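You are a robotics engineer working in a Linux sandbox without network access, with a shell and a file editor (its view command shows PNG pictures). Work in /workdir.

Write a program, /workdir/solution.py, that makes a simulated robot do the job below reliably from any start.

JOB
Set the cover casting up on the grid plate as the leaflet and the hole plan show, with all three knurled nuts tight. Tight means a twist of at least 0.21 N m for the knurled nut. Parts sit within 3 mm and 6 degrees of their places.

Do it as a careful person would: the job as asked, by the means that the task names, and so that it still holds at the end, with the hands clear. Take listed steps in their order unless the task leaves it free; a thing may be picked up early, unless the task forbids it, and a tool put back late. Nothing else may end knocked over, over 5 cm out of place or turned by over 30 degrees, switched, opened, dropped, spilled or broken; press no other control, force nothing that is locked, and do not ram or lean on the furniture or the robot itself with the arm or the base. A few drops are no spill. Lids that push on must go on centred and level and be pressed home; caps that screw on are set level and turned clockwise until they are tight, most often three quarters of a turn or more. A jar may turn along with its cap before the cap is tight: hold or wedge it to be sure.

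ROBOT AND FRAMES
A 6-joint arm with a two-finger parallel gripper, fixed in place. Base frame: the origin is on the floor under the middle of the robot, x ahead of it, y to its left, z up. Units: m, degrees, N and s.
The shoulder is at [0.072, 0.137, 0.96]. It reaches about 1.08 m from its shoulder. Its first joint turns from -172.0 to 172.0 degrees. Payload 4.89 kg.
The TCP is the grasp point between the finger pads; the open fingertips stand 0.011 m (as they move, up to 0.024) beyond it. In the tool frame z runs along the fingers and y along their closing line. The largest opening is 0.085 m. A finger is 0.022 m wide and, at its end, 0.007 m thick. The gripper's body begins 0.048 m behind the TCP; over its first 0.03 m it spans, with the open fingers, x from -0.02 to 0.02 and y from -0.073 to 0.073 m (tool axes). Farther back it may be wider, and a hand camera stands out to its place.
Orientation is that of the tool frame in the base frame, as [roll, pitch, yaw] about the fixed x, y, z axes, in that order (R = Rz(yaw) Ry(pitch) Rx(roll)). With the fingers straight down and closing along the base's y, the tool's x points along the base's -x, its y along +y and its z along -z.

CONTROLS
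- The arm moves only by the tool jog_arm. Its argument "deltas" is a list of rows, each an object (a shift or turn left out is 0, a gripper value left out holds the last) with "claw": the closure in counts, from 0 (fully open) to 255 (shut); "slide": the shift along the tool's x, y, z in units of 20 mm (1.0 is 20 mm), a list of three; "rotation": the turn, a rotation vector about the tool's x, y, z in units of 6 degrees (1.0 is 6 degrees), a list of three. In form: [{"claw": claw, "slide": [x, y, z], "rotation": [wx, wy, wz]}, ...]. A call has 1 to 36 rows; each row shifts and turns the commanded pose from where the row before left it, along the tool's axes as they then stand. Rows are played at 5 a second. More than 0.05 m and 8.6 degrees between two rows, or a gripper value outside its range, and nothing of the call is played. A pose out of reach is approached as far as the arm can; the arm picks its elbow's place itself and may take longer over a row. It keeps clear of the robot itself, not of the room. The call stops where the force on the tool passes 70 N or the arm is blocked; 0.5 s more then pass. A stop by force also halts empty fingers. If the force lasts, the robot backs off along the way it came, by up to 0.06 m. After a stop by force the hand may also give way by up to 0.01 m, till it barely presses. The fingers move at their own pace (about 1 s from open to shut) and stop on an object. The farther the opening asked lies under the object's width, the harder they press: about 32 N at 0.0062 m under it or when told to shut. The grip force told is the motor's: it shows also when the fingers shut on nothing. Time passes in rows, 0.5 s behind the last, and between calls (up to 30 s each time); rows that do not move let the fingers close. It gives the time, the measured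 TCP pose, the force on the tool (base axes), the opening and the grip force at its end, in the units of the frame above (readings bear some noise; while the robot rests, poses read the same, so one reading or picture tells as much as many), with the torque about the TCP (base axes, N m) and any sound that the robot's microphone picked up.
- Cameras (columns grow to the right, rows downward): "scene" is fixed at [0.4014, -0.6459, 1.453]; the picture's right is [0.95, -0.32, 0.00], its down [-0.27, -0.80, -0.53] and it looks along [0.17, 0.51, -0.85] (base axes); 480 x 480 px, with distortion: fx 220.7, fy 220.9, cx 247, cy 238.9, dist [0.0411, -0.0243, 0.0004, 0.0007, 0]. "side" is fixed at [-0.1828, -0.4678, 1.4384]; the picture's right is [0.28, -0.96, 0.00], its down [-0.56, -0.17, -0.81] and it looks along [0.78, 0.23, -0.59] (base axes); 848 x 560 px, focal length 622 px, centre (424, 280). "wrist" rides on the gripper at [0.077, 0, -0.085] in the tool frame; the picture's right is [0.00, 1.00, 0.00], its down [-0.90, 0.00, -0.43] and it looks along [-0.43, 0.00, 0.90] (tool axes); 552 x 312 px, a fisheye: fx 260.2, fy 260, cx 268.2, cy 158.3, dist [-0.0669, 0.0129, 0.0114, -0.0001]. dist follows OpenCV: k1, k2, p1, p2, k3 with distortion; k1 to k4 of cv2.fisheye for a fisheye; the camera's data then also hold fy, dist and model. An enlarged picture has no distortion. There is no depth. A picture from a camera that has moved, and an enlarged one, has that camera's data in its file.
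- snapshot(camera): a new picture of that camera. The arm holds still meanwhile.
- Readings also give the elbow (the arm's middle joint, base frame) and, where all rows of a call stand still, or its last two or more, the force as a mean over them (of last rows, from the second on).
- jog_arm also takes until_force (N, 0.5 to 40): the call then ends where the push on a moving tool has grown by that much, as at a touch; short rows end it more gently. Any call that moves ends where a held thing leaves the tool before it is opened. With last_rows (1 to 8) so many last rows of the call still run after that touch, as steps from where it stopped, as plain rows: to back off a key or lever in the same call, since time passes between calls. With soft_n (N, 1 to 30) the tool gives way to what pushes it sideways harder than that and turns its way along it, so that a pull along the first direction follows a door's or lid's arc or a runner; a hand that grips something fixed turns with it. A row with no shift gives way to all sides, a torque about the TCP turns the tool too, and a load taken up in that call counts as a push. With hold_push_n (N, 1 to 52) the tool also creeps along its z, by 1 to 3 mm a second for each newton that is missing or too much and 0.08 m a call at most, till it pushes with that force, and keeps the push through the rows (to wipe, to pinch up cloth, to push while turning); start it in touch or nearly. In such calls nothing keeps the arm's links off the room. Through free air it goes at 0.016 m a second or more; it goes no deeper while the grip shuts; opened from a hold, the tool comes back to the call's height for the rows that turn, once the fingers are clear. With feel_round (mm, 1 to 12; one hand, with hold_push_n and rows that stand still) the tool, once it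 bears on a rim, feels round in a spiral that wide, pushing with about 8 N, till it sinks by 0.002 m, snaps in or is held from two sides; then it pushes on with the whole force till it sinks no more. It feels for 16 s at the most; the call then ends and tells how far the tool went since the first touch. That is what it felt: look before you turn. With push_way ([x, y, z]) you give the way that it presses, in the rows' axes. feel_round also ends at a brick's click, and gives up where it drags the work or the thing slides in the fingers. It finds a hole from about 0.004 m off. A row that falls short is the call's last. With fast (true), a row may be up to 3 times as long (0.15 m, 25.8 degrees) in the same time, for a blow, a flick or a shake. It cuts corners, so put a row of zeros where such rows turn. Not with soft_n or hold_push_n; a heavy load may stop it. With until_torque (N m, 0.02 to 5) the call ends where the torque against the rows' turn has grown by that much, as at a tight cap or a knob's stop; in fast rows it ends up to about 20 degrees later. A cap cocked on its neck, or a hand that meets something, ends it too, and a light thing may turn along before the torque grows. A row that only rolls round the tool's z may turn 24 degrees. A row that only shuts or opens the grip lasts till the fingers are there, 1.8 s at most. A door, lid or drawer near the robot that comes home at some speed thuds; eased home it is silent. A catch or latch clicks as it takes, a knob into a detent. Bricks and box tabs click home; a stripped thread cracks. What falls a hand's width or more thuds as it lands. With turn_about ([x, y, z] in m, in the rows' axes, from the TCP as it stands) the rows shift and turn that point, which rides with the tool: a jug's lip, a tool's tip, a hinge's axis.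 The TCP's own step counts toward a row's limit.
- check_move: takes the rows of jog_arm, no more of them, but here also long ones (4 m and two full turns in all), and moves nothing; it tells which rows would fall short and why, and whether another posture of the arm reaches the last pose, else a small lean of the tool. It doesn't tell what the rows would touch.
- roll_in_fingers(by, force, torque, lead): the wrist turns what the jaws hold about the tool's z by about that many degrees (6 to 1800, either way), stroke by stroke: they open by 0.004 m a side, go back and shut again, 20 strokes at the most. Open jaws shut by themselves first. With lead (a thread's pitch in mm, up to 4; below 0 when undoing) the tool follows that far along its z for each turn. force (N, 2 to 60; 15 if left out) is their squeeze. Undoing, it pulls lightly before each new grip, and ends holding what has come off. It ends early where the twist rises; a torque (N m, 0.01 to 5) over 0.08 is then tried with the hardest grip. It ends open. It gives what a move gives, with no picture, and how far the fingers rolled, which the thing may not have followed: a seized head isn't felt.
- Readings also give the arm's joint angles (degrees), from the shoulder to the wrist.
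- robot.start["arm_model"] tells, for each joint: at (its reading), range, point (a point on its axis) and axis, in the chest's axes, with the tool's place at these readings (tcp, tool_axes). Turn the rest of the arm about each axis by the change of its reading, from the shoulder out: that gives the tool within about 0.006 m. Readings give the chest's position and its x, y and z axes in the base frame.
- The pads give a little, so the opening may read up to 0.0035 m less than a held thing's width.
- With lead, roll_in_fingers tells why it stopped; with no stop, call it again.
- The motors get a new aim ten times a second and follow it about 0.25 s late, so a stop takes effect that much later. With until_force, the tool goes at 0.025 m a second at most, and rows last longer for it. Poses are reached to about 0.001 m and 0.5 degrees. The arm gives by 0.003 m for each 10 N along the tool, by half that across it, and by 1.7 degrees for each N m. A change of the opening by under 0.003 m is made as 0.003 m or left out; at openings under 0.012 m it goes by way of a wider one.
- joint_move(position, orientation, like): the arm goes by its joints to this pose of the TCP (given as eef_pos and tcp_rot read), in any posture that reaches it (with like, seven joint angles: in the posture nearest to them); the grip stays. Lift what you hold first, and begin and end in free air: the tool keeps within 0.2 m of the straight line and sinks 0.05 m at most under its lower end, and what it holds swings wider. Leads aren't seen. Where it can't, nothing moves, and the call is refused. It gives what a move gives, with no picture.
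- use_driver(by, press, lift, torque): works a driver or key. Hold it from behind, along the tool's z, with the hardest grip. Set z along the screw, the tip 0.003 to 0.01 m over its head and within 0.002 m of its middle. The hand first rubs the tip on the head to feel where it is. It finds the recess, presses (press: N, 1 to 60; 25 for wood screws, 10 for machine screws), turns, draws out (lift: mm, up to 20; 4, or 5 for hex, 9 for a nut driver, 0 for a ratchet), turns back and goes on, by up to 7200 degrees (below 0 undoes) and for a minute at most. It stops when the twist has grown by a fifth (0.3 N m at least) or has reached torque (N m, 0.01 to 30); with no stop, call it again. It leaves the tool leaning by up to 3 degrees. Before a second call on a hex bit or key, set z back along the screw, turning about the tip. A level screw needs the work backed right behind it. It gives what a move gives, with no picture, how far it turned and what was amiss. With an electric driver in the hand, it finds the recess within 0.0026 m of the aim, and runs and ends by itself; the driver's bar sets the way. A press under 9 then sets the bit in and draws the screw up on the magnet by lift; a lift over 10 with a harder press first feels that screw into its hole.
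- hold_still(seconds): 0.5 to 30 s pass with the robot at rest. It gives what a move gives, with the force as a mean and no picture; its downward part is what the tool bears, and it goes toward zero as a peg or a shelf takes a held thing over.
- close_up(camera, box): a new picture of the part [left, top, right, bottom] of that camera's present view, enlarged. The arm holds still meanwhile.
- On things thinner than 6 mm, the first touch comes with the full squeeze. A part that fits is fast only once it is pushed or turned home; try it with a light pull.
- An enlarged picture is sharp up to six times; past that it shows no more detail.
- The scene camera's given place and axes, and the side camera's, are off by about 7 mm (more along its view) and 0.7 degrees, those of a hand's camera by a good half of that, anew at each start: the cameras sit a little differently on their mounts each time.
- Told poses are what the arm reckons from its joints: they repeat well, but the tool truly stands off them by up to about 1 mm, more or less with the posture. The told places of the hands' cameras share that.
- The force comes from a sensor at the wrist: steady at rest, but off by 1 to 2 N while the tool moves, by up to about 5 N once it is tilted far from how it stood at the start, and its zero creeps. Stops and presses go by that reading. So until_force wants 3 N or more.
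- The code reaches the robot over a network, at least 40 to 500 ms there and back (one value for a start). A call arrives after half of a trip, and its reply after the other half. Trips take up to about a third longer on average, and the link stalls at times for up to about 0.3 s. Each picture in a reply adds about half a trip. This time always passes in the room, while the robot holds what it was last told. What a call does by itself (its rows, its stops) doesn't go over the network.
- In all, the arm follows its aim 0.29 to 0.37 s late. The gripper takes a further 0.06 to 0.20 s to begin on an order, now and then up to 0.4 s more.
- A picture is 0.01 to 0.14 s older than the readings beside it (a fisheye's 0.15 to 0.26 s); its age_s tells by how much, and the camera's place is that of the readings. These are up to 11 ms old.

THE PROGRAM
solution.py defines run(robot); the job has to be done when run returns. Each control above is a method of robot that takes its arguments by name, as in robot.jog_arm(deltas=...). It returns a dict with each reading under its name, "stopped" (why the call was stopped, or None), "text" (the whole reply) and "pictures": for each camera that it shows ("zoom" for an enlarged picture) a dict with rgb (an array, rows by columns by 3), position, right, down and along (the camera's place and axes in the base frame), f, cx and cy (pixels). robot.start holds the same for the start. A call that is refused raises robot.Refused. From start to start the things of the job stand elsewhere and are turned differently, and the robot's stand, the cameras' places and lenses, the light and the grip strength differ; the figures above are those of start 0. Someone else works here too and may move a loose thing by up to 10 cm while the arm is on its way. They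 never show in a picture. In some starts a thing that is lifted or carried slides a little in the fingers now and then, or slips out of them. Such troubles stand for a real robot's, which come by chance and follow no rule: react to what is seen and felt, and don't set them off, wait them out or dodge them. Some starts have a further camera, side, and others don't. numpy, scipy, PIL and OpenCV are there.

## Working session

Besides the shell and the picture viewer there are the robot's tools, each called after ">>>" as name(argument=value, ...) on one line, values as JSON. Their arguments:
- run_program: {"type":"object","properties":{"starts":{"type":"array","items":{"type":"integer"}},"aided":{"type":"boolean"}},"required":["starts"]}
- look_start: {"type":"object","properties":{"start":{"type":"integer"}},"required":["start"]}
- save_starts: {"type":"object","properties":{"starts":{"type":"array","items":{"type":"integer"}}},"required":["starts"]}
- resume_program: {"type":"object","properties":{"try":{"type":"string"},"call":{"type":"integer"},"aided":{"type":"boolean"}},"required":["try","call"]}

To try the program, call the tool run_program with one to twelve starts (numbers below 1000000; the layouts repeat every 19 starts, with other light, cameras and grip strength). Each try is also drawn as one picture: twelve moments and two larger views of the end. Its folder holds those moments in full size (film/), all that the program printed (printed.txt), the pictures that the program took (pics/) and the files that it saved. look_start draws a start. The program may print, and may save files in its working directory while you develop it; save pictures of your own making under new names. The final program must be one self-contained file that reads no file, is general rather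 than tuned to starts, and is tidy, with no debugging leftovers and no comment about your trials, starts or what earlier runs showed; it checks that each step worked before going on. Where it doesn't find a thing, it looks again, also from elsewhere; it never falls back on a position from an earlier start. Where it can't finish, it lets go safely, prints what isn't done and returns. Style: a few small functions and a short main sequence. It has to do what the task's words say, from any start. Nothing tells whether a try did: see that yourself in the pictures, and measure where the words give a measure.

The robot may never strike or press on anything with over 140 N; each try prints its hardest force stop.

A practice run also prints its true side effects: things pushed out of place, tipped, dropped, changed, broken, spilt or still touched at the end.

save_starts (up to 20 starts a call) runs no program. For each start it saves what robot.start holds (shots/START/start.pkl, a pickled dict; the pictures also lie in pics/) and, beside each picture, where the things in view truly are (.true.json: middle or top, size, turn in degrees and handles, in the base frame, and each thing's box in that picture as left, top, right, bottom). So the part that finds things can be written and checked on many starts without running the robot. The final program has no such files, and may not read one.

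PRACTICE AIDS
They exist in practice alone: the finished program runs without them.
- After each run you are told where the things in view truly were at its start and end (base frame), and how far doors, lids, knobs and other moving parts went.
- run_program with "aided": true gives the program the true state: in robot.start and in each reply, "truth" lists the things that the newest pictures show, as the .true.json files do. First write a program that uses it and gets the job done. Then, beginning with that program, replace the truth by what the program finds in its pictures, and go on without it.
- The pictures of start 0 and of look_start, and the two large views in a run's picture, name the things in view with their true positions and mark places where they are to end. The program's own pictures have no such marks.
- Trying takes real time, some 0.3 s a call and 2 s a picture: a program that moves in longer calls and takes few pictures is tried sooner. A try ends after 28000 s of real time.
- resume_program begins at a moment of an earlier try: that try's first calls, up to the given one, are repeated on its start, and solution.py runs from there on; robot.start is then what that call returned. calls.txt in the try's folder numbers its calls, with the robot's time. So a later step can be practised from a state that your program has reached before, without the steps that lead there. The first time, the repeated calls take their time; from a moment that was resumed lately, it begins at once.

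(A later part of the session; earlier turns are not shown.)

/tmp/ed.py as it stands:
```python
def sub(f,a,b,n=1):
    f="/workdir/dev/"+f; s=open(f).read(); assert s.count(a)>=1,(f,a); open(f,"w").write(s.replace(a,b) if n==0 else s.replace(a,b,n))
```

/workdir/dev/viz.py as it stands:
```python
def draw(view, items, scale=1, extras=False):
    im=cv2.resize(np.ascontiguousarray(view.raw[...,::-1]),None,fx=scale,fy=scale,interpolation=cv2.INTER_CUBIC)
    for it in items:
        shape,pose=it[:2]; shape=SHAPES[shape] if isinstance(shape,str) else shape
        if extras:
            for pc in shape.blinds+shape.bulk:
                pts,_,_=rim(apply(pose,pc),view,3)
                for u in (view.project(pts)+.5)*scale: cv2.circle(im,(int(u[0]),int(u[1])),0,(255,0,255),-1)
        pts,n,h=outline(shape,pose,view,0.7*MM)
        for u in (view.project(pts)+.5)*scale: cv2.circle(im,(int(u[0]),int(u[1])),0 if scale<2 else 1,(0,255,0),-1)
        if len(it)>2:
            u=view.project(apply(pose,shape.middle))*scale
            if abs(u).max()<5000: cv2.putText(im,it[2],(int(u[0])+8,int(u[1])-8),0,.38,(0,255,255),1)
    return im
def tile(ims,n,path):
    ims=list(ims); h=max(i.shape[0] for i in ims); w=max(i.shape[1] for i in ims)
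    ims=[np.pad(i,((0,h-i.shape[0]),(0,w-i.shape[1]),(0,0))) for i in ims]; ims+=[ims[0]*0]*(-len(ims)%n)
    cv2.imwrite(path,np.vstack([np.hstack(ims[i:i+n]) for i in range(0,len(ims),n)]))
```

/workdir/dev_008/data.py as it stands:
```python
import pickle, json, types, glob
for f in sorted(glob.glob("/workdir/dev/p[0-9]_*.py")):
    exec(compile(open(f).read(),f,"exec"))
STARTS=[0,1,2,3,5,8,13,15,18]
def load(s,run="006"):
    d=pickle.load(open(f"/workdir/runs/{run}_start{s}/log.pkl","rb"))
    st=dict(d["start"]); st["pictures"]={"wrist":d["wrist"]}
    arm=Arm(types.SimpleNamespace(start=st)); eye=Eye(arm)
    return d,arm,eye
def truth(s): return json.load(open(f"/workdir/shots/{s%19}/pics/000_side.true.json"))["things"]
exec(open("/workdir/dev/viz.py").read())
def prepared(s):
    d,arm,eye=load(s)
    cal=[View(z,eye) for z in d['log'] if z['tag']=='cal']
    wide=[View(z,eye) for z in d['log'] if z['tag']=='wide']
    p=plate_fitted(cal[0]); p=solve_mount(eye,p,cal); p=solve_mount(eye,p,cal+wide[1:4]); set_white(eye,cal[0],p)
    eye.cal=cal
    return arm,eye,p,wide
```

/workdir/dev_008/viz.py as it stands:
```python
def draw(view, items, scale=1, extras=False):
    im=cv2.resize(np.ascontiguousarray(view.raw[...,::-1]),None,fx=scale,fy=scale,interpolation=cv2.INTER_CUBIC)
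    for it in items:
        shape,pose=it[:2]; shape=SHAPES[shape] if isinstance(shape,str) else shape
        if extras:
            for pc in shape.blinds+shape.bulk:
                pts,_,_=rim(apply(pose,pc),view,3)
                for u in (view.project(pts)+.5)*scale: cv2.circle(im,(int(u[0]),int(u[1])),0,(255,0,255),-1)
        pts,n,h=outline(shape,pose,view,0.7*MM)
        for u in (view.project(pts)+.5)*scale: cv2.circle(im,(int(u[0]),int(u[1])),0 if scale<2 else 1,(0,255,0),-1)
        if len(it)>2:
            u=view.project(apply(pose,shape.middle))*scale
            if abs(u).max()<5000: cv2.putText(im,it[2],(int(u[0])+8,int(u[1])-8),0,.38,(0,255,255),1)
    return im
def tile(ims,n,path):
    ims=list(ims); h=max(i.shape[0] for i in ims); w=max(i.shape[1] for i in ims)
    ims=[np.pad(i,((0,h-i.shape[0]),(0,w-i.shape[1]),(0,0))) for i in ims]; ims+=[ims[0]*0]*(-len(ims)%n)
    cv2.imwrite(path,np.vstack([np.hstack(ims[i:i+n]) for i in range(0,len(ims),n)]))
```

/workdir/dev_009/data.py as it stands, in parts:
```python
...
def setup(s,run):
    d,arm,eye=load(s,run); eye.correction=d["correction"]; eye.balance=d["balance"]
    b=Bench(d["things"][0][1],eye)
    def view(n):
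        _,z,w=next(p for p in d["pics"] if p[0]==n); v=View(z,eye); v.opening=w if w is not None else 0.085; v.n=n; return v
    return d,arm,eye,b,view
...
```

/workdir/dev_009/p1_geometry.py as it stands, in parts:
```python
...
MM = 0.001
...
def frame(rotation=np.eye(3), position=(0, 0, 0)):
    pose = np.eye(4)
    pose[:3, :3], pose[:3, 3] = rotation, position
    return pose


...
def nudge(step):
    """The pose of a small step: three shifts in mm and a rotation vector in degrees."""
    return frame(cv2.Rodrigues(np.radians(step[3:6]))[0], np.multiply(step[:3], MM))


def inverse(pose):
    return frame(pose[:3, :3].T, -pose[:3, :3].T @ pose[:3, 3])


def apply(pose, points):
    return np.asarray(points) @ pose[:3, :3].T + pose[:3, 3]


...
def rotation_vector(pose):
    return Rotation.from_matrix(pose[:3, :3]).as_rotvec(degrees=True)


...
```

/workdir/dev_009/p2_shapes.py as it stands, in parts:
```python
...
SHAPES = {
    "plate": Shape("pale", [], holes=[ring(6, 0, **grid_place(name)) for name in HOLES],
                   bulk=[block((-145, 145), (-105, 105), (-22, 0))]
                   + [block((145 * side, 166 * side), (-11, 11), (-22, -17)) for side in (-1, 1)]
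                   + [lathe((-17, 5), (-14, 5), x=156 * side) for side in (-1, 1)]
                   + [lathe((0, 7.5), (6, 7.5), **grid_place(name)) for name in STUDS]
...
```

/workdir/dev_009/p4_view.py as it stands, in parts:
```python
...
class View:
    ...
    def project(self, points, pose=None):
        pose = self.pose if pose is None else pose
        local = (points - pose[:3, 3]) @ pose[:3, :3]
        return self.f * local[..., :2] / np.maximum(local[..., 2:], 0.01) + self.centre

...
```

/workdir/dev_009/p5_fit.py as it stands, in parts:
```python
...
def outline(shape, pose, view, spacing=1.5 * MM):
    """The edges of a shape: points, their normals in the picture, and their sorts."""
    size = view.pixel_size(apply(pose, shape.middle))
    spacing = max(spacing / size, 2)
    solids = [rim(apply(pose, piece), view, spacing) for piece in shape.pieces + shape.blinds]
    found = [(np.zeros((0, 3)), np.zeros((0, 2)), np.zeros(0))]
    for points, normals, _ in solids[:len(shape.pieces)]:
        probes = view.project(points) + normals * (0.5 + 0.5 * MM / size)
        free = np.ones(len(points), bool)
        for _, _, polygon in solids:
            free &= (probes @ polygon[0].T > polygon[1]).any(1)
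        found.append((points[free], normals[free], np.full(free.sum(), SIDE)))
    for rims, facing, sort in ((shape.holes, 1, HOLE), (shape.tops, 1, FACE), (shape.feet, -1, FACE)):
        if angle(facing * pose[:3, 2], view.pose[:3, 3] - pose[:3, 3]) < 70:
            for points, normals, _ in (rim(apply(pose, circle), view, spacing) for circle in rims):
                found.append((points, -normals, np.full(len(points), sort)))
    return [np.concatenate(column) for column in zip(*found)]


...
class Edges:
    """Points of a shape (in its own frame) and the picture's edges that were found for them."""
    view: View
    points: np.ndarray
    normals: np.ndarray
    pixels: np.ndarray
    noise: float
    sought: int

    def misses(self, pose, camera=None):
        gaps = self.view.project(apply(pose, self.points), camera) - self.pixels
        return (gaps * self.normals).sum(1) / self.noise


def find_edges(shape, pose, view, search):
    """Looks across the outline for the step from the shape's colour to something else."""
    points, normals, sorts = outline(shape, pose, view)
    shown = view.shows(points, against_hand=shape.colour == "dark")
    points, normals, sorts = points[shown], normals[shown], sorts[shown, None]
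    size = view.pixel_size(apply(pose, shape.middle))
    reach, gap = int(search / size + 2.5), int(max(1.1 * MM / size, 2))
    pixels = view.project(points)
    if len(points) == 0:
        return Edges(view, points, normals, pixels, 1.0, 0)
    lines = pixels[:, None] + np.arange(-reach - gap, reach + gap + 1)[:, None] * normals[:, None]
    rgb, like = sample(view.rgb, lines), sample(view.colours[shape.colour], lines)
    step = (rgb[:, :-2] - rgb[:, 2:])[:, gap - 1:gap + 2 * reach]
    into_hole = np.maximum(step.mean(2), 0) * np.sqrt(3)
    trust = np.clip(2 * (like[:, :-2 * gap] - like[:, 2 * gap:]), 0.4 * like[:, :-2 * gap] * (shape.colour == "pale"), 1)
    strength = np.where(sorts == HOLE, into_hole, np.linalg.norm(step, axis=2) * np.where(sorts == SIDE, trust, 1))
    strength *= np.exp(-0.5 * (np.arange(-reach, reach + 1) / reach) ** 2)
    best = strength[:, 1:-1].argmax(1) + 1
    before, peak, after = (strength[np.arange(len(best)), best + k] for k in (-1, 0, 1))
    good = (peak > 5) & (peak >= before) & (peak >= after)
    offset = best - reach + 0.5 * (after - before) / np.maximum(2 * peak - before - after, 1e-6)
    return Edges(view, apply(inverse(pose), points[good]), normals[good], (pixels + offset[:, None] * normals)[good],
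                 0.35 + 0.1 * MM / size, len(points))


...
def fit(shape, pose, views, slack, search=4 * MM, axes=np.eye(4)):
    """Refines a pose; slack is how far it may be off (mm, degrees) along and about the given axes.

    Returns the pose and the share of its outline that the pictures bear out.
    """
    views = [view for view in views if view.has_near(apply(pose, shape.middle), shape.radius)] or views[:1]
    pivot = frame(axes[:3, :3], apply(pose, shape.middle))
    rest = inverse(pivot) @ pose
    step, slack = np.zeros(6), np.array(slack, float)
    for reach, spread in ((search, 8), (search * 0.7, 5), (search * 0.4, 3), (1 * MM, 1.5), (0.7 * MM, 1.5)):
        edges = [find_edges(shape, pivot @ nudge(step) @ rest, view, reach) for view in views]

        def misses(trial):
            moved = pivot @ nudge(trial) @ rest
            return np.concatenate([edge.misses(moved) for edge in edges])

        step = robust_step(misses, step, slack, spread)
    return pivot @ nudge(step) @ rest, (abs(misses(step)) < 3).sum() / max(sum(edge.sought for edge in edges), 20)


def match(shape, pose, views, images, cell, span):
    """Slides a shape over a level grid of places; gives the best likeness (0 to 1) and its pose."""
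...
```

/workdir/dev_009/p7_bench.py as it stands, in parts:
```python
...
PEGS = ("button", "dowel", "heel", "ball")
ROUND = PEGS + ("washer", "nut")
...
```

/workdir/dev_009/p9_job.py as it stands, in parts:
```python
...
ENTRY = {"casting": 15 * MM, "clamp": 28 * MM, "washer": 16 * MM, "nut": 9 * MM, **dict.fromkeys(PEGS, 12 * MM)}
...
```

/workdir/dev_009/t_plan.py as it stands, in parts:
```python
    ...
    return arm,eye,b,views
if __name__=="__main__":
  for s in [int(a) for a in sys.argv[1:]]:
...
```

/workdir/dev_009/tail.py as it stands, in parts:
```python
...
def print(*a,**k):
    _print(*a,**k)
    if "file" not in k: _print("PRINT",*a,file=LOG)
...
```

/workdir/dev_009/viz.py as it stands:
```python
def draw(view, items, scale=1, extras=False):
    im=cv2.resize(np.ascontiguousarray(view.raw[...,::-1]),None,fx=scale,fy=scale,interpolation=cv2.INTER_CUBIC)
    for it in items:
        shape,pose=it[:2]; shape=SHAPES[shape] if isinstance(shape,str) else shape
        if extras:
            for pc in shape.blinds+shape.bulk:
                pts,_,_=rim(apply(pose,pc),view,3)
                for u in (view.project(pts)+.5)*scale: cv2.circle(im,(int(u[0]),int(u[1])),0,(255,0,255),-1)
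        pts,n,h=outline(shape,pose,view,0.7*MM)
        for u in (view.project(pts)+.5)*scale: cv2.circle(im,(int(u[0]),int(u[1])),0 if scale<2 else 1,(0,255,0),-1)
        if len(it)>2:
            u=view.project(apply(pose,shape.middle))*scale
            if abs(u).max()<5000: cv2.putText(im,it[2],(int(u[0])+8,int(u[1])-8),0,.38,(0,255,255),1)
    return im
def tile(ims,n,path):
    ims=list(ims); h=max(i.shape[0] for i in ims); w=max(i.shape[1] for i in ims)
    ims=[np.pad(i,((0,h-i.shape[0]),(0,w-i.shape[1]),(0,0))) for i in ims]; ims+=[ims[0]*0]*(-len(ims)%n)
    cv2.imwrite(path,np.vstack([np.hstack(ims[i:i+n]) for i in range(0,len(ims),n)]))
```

View /workdir/v/a.jpg

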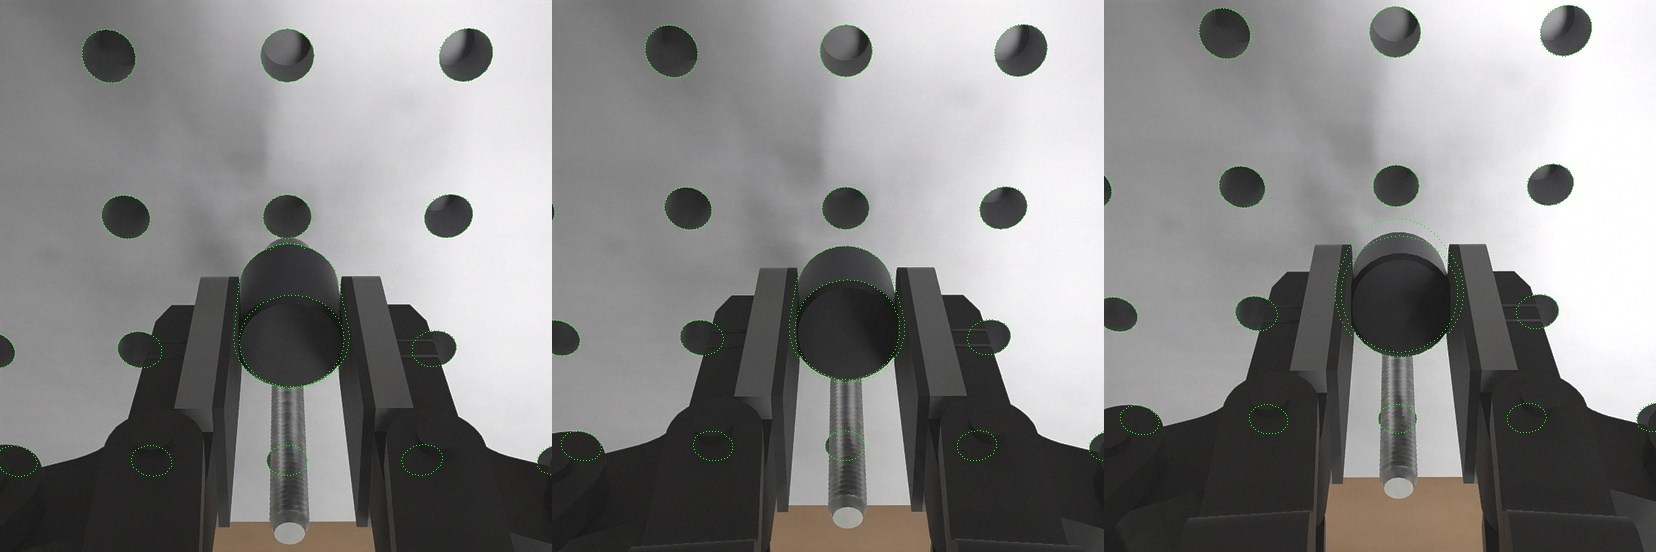

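```bash
cd /workdir/dev; cat > t_inhand.py <<'E'
import glob,re,sys,numpy as np,collections
rows=collections.defaultdict(list)
for run in sys.argv[1:]:
  for d in sorted(glob.glob(f"/workdir/runs/{run}_start*")):
    L=open(d+"/log.txt").read().split("\n")
    for i,l in enumerate(L):
        if l.startswith("pick "): lean=l.split("lean")[1].strip()
        if l.startswith("seat home") or l.startswith("screw_down home"):
            m=re.match(r"  fit #(\d+) (\w+) q=([\d.]+) d=\[(.*?)\] r=\[(.*?)\]",L[i-2])
            if not m: continue
            home=np.array([float(x) for x in l.split("[")[1].strip("]").split()])
            k=next(j for j in range(i+1,i+6) if "until_force" in L[j])
            pos=np.array(eval(re.search(r"pos=(\[.*?\])",L[k]).group(1)))
            dd=np.array([float(x) for x in m.group(4).split()]); rr=np.array([float(x) for x in m.group(5).split()])
            feel="feel_round" in L[k+1]
            rows[m.group(2)].append((d.split("/")[-1],int(m.group(1)),lean,float(m.group(3)),dd,rr,(pos-home)*1000,feel))
for k,v in rows.items():
    D=np.array([r[4] for r in v]); R=np.array([r[5] for r in v]); Z=np.array([r[4][2]+r[6][2] for r in v])
    print(k,len(v),"d med",np.median(D,0),"mad",np.median(abs(D-np.median(D,0)),0)*1.5,"pitch",np.median(R[:,1]),np.std(R[:,1]).round(1),"true dz",np.median(Z).round(1),(1.5*np.median(abs(Z-np.median(Z)))).round(1))
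    for r,z in zip(v,Z):
        if r[7] or abs(z-np.median(Z))>1.5 or abs(r[4]).max()>2.5 or abs(r[5]).max()>4: print("    ",r[0],r[1],r[2],r[3],r[4],r[5],"end",r[6].round(1),"truedz %.1f"%z,"FEEL"*r[7])
E
python3 t_inhand.py 008 009
```

```text
button 63 d med [0.2 0.  0.2] mad [1.35 1.2  1.05] pitch 0.2 2.5 true dz 0.4 0.7
     008_start13 30 0/0 0.75 [ 0.7  0.9 -1.2] [ 0.8  0.8 -0. ] end [ 0.3 -0.3 -0.4] truedz -1.6 
     008_start13 44 0/0 0.71 [ 2.7  1.2 -2.7] [-0.5 -5.4 -0. ] end [ 0.1 -0.4  2.8] truedz 0.1 
     008_start3 141 0/0 0.55 [ 3.1  1.9 -3.5] [ 0.  -6.8 -0. ] end [ 0.1 -0.2 16.1] truedz 12.6 FEEL
     008_start3 147 0/0 0.52 [-2.7 -0.3  2.8] [-0.1 -1.5 -0. ] end [-0.6 -0.4 12.1] truedz 14.9 FEEL
     008_start3 153 0/0 0.56 [-1.   0.2  1.3] [-0.2 -0.   0. ] end [-0.2 -0.2 10.4] truedz 11.7 FEEL
     008_start4 80 56/35 0.69 [-3.3 -0.8  2.1] [ 0.5  0.4 -0. ] end [ 0.  -0.2  0.4] truedz 2.5 
     009_start10 61 0/0 0.68 [ 2.  -0.8 -3.4] [ 0.8 -4.9  0. ] end [-0.3  0.1  4. ] truedz 0.6 FEEL
     009_start10 67 0/0 0.89 [-0.3  0.  -3. ] [ -0.1 -10.   -0. ] end [-0.3  0.2  7.5] truedz 4.5 FEEL
     009_start10 73 0/0 0.43 [  7.1  -0.3 -11.5] [-0.1 -9.1  0. ] end [ 0.5 -1.5 22.9] truedz 11.4 FEEL
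     009_start12 59 0/0 0.69 [ 0.6 -1.2 -2.2] [ 0.2 -4.3  0. ] end [0.  0.1 3. ] truedz 0.8 
     009_start13 76 35/55 0.68 [1.1 0.9 1.5] [ 0.3 -5.1  0. ] end [0.1 0.1 0.8] truedz 2.3 
     009_start14 94 35/55 0.64 [ 4.4 -0.8 -4.2] [0.4 4.8 0. ] end [0.6 0.9 5.1] truedz 0.9 FEEL
     009_start6 64 45/45 0.64 [ 0.7  0.9 -1. ] [-0.1  0.9  0. ] end [ 0.  -0.7 -0.1] truedz -1.1 
     009_start7 64 0/0 0.73 [ 0.8 -0.  -1.5] [ 0.3 -4.8 -0. ] end [0.2 0.1 3. ] truedz 1.5 
dowel 35 d med [-0.7 -0.1  0.6] mad [0.45 0.9  0.9 ] pitch 0.3 2.1 true dz 0.0 0.6
     008_start0 89 35/35 0.88 [-3.3 -0.7  3.6] [ 0.1 -0.8 -0. ] end [-0.1  0.7 -3. ] truedz 0.6 
     008_start5 88 0/0 0.83 [-0.7 -0.7 -0.5] [ 0.2  0.5 -0. ] end [ 0.1 -0.2 -1. ] truedz -1.5 
     009_start6 79 35/35 0.89 [-0.2  1.4  1.1] [ 0.2 -0.6 -0. ] end [ 0.4  0.5 10.6] truedz 11.7 FEEL
     009_start6 85 35/35 0.84 [-2.7 -0.1 -2.2] [-1.4 12.1  0. ] end [ 0.1  0.1 10.9] truedz 8.7 FEEL
     009_start6 101 45/45 0.45 [-3.4  1.   2.9] [-0.5  0.1 -0. ] end [-0.1  0.2 -1.6] truedz 1.3 
heel 51 d med [-0.6 -0.3  1.4] mad [1.35 1.2  1.35] pitch 1.6 1.5 true dz 0.3 0.6
     008_start15 145 35/55 0.8 [-1.5 -0.   4.1] [ 1.  -3.1  0.1] end [ 0.3  0.2 -2.4] truedz 1.7 
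     008_start4 125 0/0 0.8 [-1.3 -1.3  3.1] [-0.5  2.5  0. ] end [ 0.9  0.2 -1.8] truedz 1.3 
     008_start8 105 0/0 0.81 [-1.6 -0.4  3. ] [-0.   3.6 -0. ] end [ 1.   0.5 -2.3] truedz 0.7 
     009_start10 159 0/0 0.73 [-3.2  0.9  2.8] [ 0.2  2.9 -0. ] end [ 0.6  0.9 -1.5] truedz 1.3 
     009_start10 174 0/0 0.85 [-3.6 -1.2  2.8] [-0.1  3.7 -0. ] end [-0.8 -1.3 -2.7] truedz 0.1 
     009_start12 104 0/0 0.87 [ 0.  -0.6  2.6] [-0.1  2.6  0. ] end [ 0.7  0.2 -1.4] truedz 1.2 
     009_start12 119 0/0 0.88 [-3.5 -0.8  1.6] [-0.3  2.5  0. ] end [-1.1 -0.6 -1.7] truedz -0.1 
     009_start13 120 0/0 0.88 [0.2 1.1 3. ] [0.4 2.2 0. ] end [ 0.3 -0.6 -1. ] truedz 2.0 
     009_start14 154 0/0 0.92 [-1.1  0.6  2.6] [-0.2  2.   0. ] end [-0.5 -0.4 -1.2] truedz 1.4 
casting 17 d med [0.  0.3 0.7] mad [1.35 1.05 0.75] pitch -0.5 0.4 true dz 1.6 0.8
     008_start4 169 0/0 0.88 [ 2.9 -0.4  0.6] [ 0.3  0.1 -0.1] end [-0.1 -0.4  1. ] truedz 1.6 
     009_start6 161 0/0 0.86 [0.  0.9 7. ] [ 0.5 -0.8  0.1] end [-0.7  0.   0.9] truedz 7.9 
clamp 57 d med [-0.4  0.1  0.4] mad [1.05 0.9  0.9 ] pitch 0.2 1.5 true dz 0.2 0.9
     008_start1 212 0/0 0.85 [-0.  -0.4  4.6] [-0.   1.5 -0.1] end [-0.4 -0.3 -1.1] truedz 3.5 
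     008_start2 175 0/0 0.81 [-2.8 -0.9 -0.4] [-0.1  1.   0.1] end [-0.7 -0.1 -0.2] truedz -0.6 
     009_start3 203 0/0 0.75 [1.7 1.5 3. ] [ 0.   1.9 -0.1] end [ 0.9 -0.4 -0.2] truedz 2.8 
     009_start6 189 0/0 0.59 [-0.9 -0.4  5.9] [-0.  -2.7  0.2] end [ 0.4 -0.5 -0.6] truedz 5.3 
     009_start6 203 0/0 0.63 [ 2.5  0.5 -6.3] [-0.1  2.8 -0.8] end [-0.1 -0.3 34.4] truedz 28.1 FEEL
     009_start6 208 0/0 0.69 [ 1.9 -0.1 -3.6] [ 0.1  3.9 -0.4] end [ 0.4 -0.6 36.4] truedz 32.8 FEEL
     009_start6 213 0/0 0.69 [-0.7  0.1  0.6] [ 0.   4.8 -0.1] end [ 0.1 -0.5 35.4] truedz 36.0 FEEL
     009_start6 239 0/0 0.61 [ 5.9  0.2 -7. ] [-0.1  2.8  0.1] end [ 0.5  0.3 36. ] truedz 29.0 FEEL
     009_start6 244 0/0 0.62 [ 3.6  0.1 -5.8] [-0.1  3.1 -1.7] end [ 0.7  0.2 39.9] truedz 34.1 FEEL
     009_start6 249 0/0 0.62 [-0.7  0.1  0.4] [0.1 5.4 0.1] end [ 0.6  0.3 38.8] truedz 39.2 FEEL
     009_start7 227 0/0 0.6 [ 2.  -0.6  3.4] [-0.1  0.9  0.2] end [ 0.5 -0.5 -0.5] truedz 2.9 
washer 51 d med [ 0.2 -0.3  0.1] mad [1.2  1.05 0.9 ] pitch -0.3 1.3 true dz 0.1 0.6
     008_start0 236 0/0 0.54 [ 4.  -0.6 -1.9] [-0. -1. -0.] end [-0.3 -0.6  1.5] truedz -0.4 
     008_start5 232 0/0 0.74 [-0.9 -0.5  0.1] [0.2 0.1 0. ] end [ 0.7 -0.4 -1.5] truedz -1.4 
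     008_start8 254 0/0 0.8 [-0.6  0.4  0. ] [ 0.1 -0.3 -0. ] end [ 0.4 -0.1 -1.5] truedz -1.5 
     009_start11 302 0/0 0.81 [-3.   0.6  0.3] [ 0.3 -0.1 -0. ] end [ 0.2 -0.2  0.6] truedz 0.9 
nut 51 d med [-0.5 -0.2  0.5] mad [0.75 0.9  0.6 ] pitch -0.2 0.3 true dz 7.6 0.6
     009_start6 334 0/0 0.91 [-1.5  0.6  2.9] [ 0.  -0.6  0. ] end [ 0.4 -0.2  6.1] truedz 9.0 
ball 17 d med [0.1 0.2 0.3] mad [0.9  1.05 0.45] pitch -0.9 3.8 true dz 0.5 0.9
     008_start8 354 35/55 0.7 [ 2.9  0.9 -0.9] [ 0.  14.9 -0. ] end [ 0.6  0.3 14. ] truedz 13.1 FEEL
     009_start3 329 0/0 0.74 [ 0.7  1.4 -0.9] [ 0.8 -0.5 -0. ] end [-0.4  0.2 11.1] truedz 10.2 FEEL
```

```bash
cd /workdir/dev; cat > t_hand.py <<'E'
import sys,re,time
exec(open("data.py").read())
def cases(run="009"):
    out=[]
    for dd in sorted(glob.glob(f"/workdir/runs/{run}_start*")):
        s=int(dd.split("start")[1]); d,arm,eye,b,view=setup(s,run); L=open(dd+"/log.txt").read().split("\n")
        F={(f[0],f[1]):f for f in d["fits"]}; first=False
        for i,l in enumerate(L):
            if l.startswith("pick "): lean=l.split("lean")[1].strip(); first=True
            if (l.startswith("seat home") or l.startswith("screw_down home")):
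                m=re.match(r"  fit #(\d+) (\w+) q=([\d.]+) d=\[(.*?)\] r=\[(.*?)\]",L[i-2])
                home=np.array([float(x) for x in l.split("[")[1].strip("]").split()])
                k=next(j for j in range(i+1,i+6) if "until_force" in L[j])
                pos=np.array(eval(re.search(r"pos=(\[.*?\])",L[k]).group(1)))
                n,kind=int(m.group(1)),m.group(2); f=F[(n,kind)]; end=(pos-home)[2]
                if kind=="nut": end-=7.3e-3
                elif end>ENTRY[kind]*0.7: end-=ENTRY[kind]-(1e-3 if kind in PEGS else 0)
                if kind=="casting": end-=1e-3
                sh=SHAPES[kind]; truez=apply(f[6],sh.middle)[2]-end
                out.append(dict(s=s,n=n,kind=kind,view=view(n),pose=f[2],hand=f[5],old=f[6],truez=truez,lean=lean,first=first,q=f[7])); first=False
    return out
def report(C,est,show=True,perturb=None):
    import collections
    E=collections.defaultdict(list); t=time.time()
    for c in C:
        sh=SHAPES[c["kind"]]; p0=c["pose"]
        if perturb is not None:
            piv=frame(c["hand"][:3,:3],c["hand"][:3,3]+c["hand"][:3,2]*0.01); p0=piv@inverse(nudge(np.array(perturb,float)))@inverse(piv)@p0
        p,q=est(c,p0); A=c["hand"][:3,:3]; c["new"]=p
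        e=(apply(p,sh.middle)[2]-c["truez"])*1000; d=(apply(p,sh.middle)-apply(c["pose"],sh.middle))@A*1000; r=rotation_vector(p@inverse(c["pose"]))@A
        E[c["kind"]].append((e,r[1],q,d[0]))
        if show and (abs(e)>2 or abs(r[1])>3.5 or q<0.5): print(f"    {c['s']} #{c['n']} {c['kind']} {c['lean']} q={q:.2f} ez={e:.1f} d={d.round(1)} r={r.round(1)}")
    for k,v in E.items():
        v=np.array(v); print(f"{k:8s} n={len(v)} ez mean {v[:,0].mean():.2f} rms {np.sqrt((v[:,0]**2).mean()):.2f} max {abs(v[:,0]).max():.1f} | pitch mean {v[:,1].mean():.1f} rms {np.sqrt((v[:,1]**2).mean()):.1f} | q {v[:,2].mean():.2f} min {v[:,2].min():.2f} | dx {v[:,3].mean():.1f}+-{v[:,3].std():.1f}")
    print("time/case %.2f"%((time.time()-t)/len(C)))
if __name__=="__main__":
    C=[c for c in cases() if c["first"]]
    report(C,lambda c,p0:fit(SHAPES[c["kind"]],p0,[c["view"]],(2, 0.7, 2, 0.5, 3, 0.1 if c["kind"] in ROUND else 1),axes=c["hand"]))
E
python3 t_hand.py
```

```text
    10 #61 button 0/0 q=0.68 ez=4.0 d=[ 2.  -0.8 -3.4] r=[ 0.8 -4.9  0. ]
    10 #174 heel 0/0 q=0.85 ez=-2.7 d=[-3.6 -1.2  2.8] r=[-0.1  3.7 -0. ]
    11 #141 dowel 35/55 q=0.81 ez=-2.1 d=[-0.4  0.9  1.9] r=[ 1.  -2.   0.1]
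    12 #59 button 0/0 q=0.69 ez=3.0 d=[ 0.6 -1.2 -2.2] r=[ 0.2 -4.3  0. ]
    12 #234 washer 0/0 q=0.85 ez=-0.2 d=[ 0.8 -1.1 -0.1] r=[-0.  -3.6  0. ]
    13 #76 button 35/55 q=0.68 ez=0.8 d=[1.1 0.9 1.5] r=[ 0.3 -5.1  0. ]
    14 #94 button 35/55 q=0.64 ez=5.1 d=[ 4.4 -0.8 -4.2] r=[0.4 4.8 0. ]
    3 #189 clamp 0/0 q=0.59 ez=1.2 d=[-1.1  1.3 -0.9] r=[-0.  -3.7 -0.5]
    6 #101 dowel 45/45 q=0.45 ez=-1.6 d=[-3.4  1.   2.9] r=[-0.5  0.1 -0. ]
    6 #203 clamp 0/0 q=0.63 ez=6.4 d=[ 2.5  0.5 -6.3] r=[-0.1  2.8 -0.8]
    6 #239 clamp 0/0 q=0.61 ez=8.0 d=[ 5.9  0.2 -7. ] r=[-0.1  2.8  0.1]
    7 #64 button 0/0 q=0.73 ez=3.0 d=[ 0.8 -0.  -1.5] r=[ 0.3 -4.8 -0. ]
button   n=33 ez mean 0.60 rms 1.40 max 5.1 | pitch mean -0.3 rms 1.9 | q 0.77 min 0.64 | dx 0.5+-1.1
dowel    n=20 ez mean -0.69 rms 0.95 max 2.1 | pitch mean 0.1 rms 0.7 | q 0.82 min 0.45 | dx -0.8+-0.9
heel     n=30 ez mean -0.89 rms 1.12 max 2.7 | pitch mean 1.8 rms 2.0 | q 0.85 min 0.73 | dx -0.8+-1.3
casting  n=10 ez mean -0.24 rms 0.41 max 0.7 | pitch mean -0.5 rms 0.6 | q 0.84 min 0.79 | dx -0.1+-1.0
clamp    n=32 ez mean 0.15 rms 1.90 max 8.0 | pitch mean 0.1 rms 1.2 | q 0.77 min 0.58 | dx -0.0+-1.6
washer   n=30 ez mean 0.46 rms 0.65 max 1.2 | pitch mean -1.0 rms 1.6 | q 0.75 min 0.60 | dx 0.2+-1.0
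nut      n=30 ez mean -0.37 rms 0.56 max 1.2 | pitch mean -0.2 rms 0.4 | q 0.87 min 0.75 | dx -0.5+-0.7
ball     n=10 ez mean 0.12 rms 0.57 max 1.1 | pitch mean -0.9 rms 1.1 | q 0.76 min 0.58 | dx 0.2+-0.7
time/case 0.17
```

```bash
cd /workdir/dev; python3 - <<'E'
exec(open("/tmp/ed.py").read())
sub("p5_fit.py",'''    pixels: np.ndarray
    noise: float
    sought: int

    def misses(self, pose, camera=None):
        gaps = self.view.project(apply(pose, self.points), camera) - self.pixels
        return (gaps * self.normals).sum(1) / self.noise
''','''    pixels: np.ndarray
    sorts: np.ndarray
    pixel_size: float
    sought: int

    def misses(self, pose, camera=None, swell=np.zeros(3)):
        """How far off the edges are, in units of their noise, if each sort is seen swollen by so many mm."""
        gaps = self.view.project(apply(pose, self.points), camera) - self.pixels
        return ((gaps * self.normals).sum(1) * self.pixel_size / MM + swell[self.sorts]) / (0.35 * self.pixel_size / MM + 0.1)
''')
sub("p5_fit.py","return Edges(view, points, normals, pixels, 1.0, 0)","return Edges(view, points, normals, pixels, sorts[:, 0], size, 0)")
sub("p5_fit.py","                 0.35 + 0.1 * MM / size, len(points))","                 sorts[good, 0], size, len(points))")
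sub("p5_fit.py","found = [(np.zeros((0, 3)), np.zeros((0, 2)), np.zeros(0))]","found = [(np.zeros((0, 3)), np.zeros((0, 2)), np.zeros(0, int))]")
sub("p5_fit.py",'''    """Refines a pose; slack is how far it may be off (mm, degrees) along and about the given axes.
''','''    """Refines a pose; slack is how far it may be off (mm, degrees) along and about the given axes,
    and, if it goes on, by how much the three sorts of edge may be seen swollen.
''')
sub("p5_fit.py","step, slack = np.zeros(6), np.array(slack, float)","step, slack = np.zeros(len(slack)), np.array(slack, float)")
sub("p5_fit.py","edge.misses(moved) for edge in edges","edge.misses(moved, swell=np.append(trial[6:], [0, 0, 0])) for edge in edges")
E
cat > t_h2.py <<'E'
__name__="x"; exec(open("t_hand.py").read())
C=[c for c in cases() if c["first"]]
def mk(sx,sz,sp,sw):
    return lambda c,p0:fit(SHAPES[c["kind"]],p0,[c["view"]],(sx,1,sz,0.5,sp,0.1 if c["kind"] in ROUND else 1,*sw),axes=c["hand"])
for a in eval(sys.argv[1]):
    print("=====",a); report(C,mk(*a))
E
python3 t_h2.py "[(1.2,0.8,1,(0.3,0.3,0.6)),(1.2,3,3,(0.3,0.3,0.6))]"
```

```text
===== (1.2, 0.8, 1, (0.3, 0.3, 0.6))
    13 #76 button 35/55 q=0.74 ez=2.3 d=[2.  0.9 0.3] r=[ 0.3 -5.3  0. ]
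    3 #189 clamp 0/0 q=0.62 ez=0.5 d=[-1.3  1.2 -0.3] r=[-0.1 -3.9 -0.5]
    6 #101 dowel 45/45 q=0.52 ez=2.1 d=[-1.3  1.  -0.2] r=[-0.3 -0.4 -0. ]
    6 #161 casting 0/0 q=0.79 ez=3.0 d=[2.  1.4 3.9] r=[-0.4 -0.9  0.1]
    6 #189 clamp 0/0 q=0.66 ez=3.9 d=[ 0.9 -0.2  1.4] r=[-0.1 -0.5 -0.2]
    6 #239 clamp 0/0 q=0.60 ez=2.4 d=[ 1.   0.7 -1.4] r=[-0.1  0.6  0.4]
button   n=33 ez mean 0.28 rms 0.71 max 2.3 | pitch mean 0.1 rms 1.4 | q 0.79 min 0.60 | dx 0.4+-0.9
dowel    n=20 ez mean 0.27 rms 0.67 max 2.1 | pitch mean 0.1 rms 0.5 | q 0.85 min 0.52 | dx -0.1+-0.6
heel     n=30 ez mean 0.55 rms 0.77 max 1.5 | pitch mean 1.2 rms 1.3 | q 0.87 min 0.70 | dx 0.3+-0.9
casting  n=10 ez mean -0.18 rms 1.15 max 3.0 | pitch mean -0.4 rms 0.6 | q 0.83 min 0.79 | dx -0.1+-1.2
clamp    n=32 ez mean 0.50 rms 0.96 max 3.9 | pitch mean 0.3 rms 0.9 | q 0.80 min 0.60 | dx 0.0+-1.2
washer   n=30 ez mean 0.66 rms 0.82 max 1.8 | pitch mean -0.9 rms 1.2 | q 0.74 min 0.60 | dx 0.3+-0.9
nut      n=30 ez mean 0.41 rms 0.58 max 1.4 | pitch mean -0.2 rms 0.3 | q 0.88 min 0.76 | dx 0.1+-0.7
ball     n=10 ez mean 0.12 rms 0.45 max 0.7 | pitch mean -0.4 rms 0.6 | q 0.78 min 0.66 | dx 0.0+-0.7
time/case 0.19
===== (1.2, 3, 3, (0.3, 0.3, 0.6))
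    10 #261 washer 0/0 q=0.66 ez=2.2 d=[ 0.7  0.7 -1.7] r=[-0.  -0.5 -0. ]
    10 #275 washer 0/0 q=0.68 ez=1.5 d=[ 0.3 -1.2 -1.6] r=[-0.1 -4.8  0. ]
    11 #302 washer 0/0 q=0.80 ez=2.9 d=[-1.4  0.6 -2. ] r=[ 0.3 -1.  -0. ]
    12 #219 washer 0/0 q=0.79 ez=1.1 d=[-0.3 -0.5 -1.3] r=[-0.4 -4.2 -0. ]
    12 #234 washer 0/0 q=0.85 ez=-0.3 d=[ 0.7 -1.2  0. ] r=[-0.1 -5.   0. ]
    13 #76 button 35/55 q=0.76 ez=-0.0 d=[0.5 0.9 2.1] r=[ 0.2 -6.9  0. ]
    13 #220 washer 0/0 q=0.76 ez=-0.5 d=[1. 1. 1.] r=[-0.2 -4.4 -0. ]
    13 #234 washer 0/0 q=0.75 ez=-1.2 d=[0.6 1.  1.4] r=[-0.3 -4.4 -0. ]
    14 #255 washer 0/0 q=0.70 ez=-0.2 d=[ 0.9  0.8 -0.4] r=[-0.2 -4.4 -0. ]
    17 #209 washer 0/0 q=0.64 ez=2.2 d=[-0.2  0.9 -1.4] r=[ 0.3 -0.8 -0. ]
    17 #223 washer 0/0 q=0.65 ez=1.4 d=[ 0.2 -1.4 -1.4] r=[-0.1 -4.4  0. ]
    3 #189 clamp 0/0 q=0.65 ez=0.4 d=[-1.4  1.2 -0.1] r=[-0.  -4.2 -0.5]
    3 #217 washer 0/0 q=0.70 ez=1.8 d=[-0.4  0.8 -1.8] r=[ 0.1 -3.6 -0. ]
    6 #64 button 45/45 q=0.69 ez=-2.3 d=[-2.2  1.   5. ] r=[ 0.   8.1 -0. ]
    6 #101 dowel 45/45 q=0.43 ez=3.2 d=[-1.   0.9 -1.3] r=[-0.1 -1.3 -0. ]
    6 #189 clamp 0/0 q=0.67 ez=2.9 d=[ 0.4 -0.2  2.4] r=[-0.  -1.  -0.1]
    6 #203 clamp 0/0 q=0.66 ez=6.7 d=[ 2.5  0.4 -6.7] r=[-0.1  3.4 -1. ]
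    6 #239 clamp 0/0 q=0.60 ez=7.4 d=[ 5.1  0.2 -6.4] r=[ 0.1  3.7 -1. ]
    7 #64 button 0/0 q=0.76 ez=2.1 d=[ 0.3 -0.1 -0.5] r=[-0.  -3.9 -0. ]
    7 #198 heel 0/0 q=0.80 ez=-0.8 d=[ 0.1 -1.3  0.7] r=[ 0.1  3.5 -0. ]
    7 #283 washer 0/0 q=0.81 ez=0.6 d=[-0.3  0.3  0.1] r=[-0.2 -4.8  0. ]
    7 #297 washer 0/0 q=0.84 ez=0.4 d=[ 0.2 -1.   0.9] r=[-0.3 -3.8 -0. ]
    9 #249 washer 0/0 q=0.69 ez=-0.6 d=[1.1 0.7 1.2] r=[-0.2 -5.   0. ]
button   n=33 ez mean -0.14 rms 0.85 max 2.3 | pitch mean 0.2 rms 2.2 | q 0.79 min 0.59 | dx 0.0+-0.7
dowel    n=20 ez mean 0.54 rms 1.16 max 3.2 | pitch mean -0.2 rms 0.8 | q 0.84 min 0.43 | dx 0.1+-0.5
heel     n=30 ez mean 0.21 rms 0.78 max 1.8 | pitch mean 1.8 rms 2.0 | q 0.86 min 0.73 | dx 0.1+-0.6
casting  n=10 ez mean -0.71 rms 0.85 max 1.3 | pitch mean -0.4 rms 0.5 | q 0.85 min 0.80 | dx -0.4+-0.9
clamp    n=32 ez mean 0.92 rms 1.94 max 7.4 | pitch mean 0.4 rms 1.4 | q 0.80 min 0.60 | dx 0.3+-1.4
washer   n=30 ez mean 0.94 rms 1.29 max 2.9 | pitch mean -2.3 rms 2.9 | q 0.75 min 0.60 | dx 0.5+-0.6
nut      n=30 ez mean 0.39 rms 0.64 max 1.6 | pitch mean -0.2 rms 0.4 | q 0.88 min 0.76 | dx 0.1+-0.4
ball     n=10 ez mean 0.31 rms 0.68 max 1.5 | pitch mean -0.8 rms 1.1 | q 0.77 min 0.62 | dx 0.3+-0.2
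time/case 0.04
```

```bash
cd /workdir/dev; cat > t_h3.py <<'E'
__name__="x"; exec(open("t_hand.py").read())
C=[c for c in cases() if (c["s"],c["n"]) in eval(sys.argv[1])]
ims=[]
for c in C:
    sh=SHAPES[c["kind"]]
    p,q=fit(sh,c["pose"],[c["view"]],(1.2,1,.8,.5,1,0.1 if c["kind"] in ROUND else 1,.3,.3,.6),axes=c["hand"])
    im=draw(c["view"],[(sh,p)]); im=(255*(im/255.)**0.6).astype(np.uint8); cv2.putText(im,f"{c['s']} #{c['n']} q={q:.2f}",(5,15),0,.5,(0,255,255),1); ims.append(im)
tile(ims,3,"/workdir/v/a.jpg")
E
python3 t_h3.py "[(6,189),(6,203),(6,239),(3,189),(7,227),(6,101)]"
```

```text
(no output)
```

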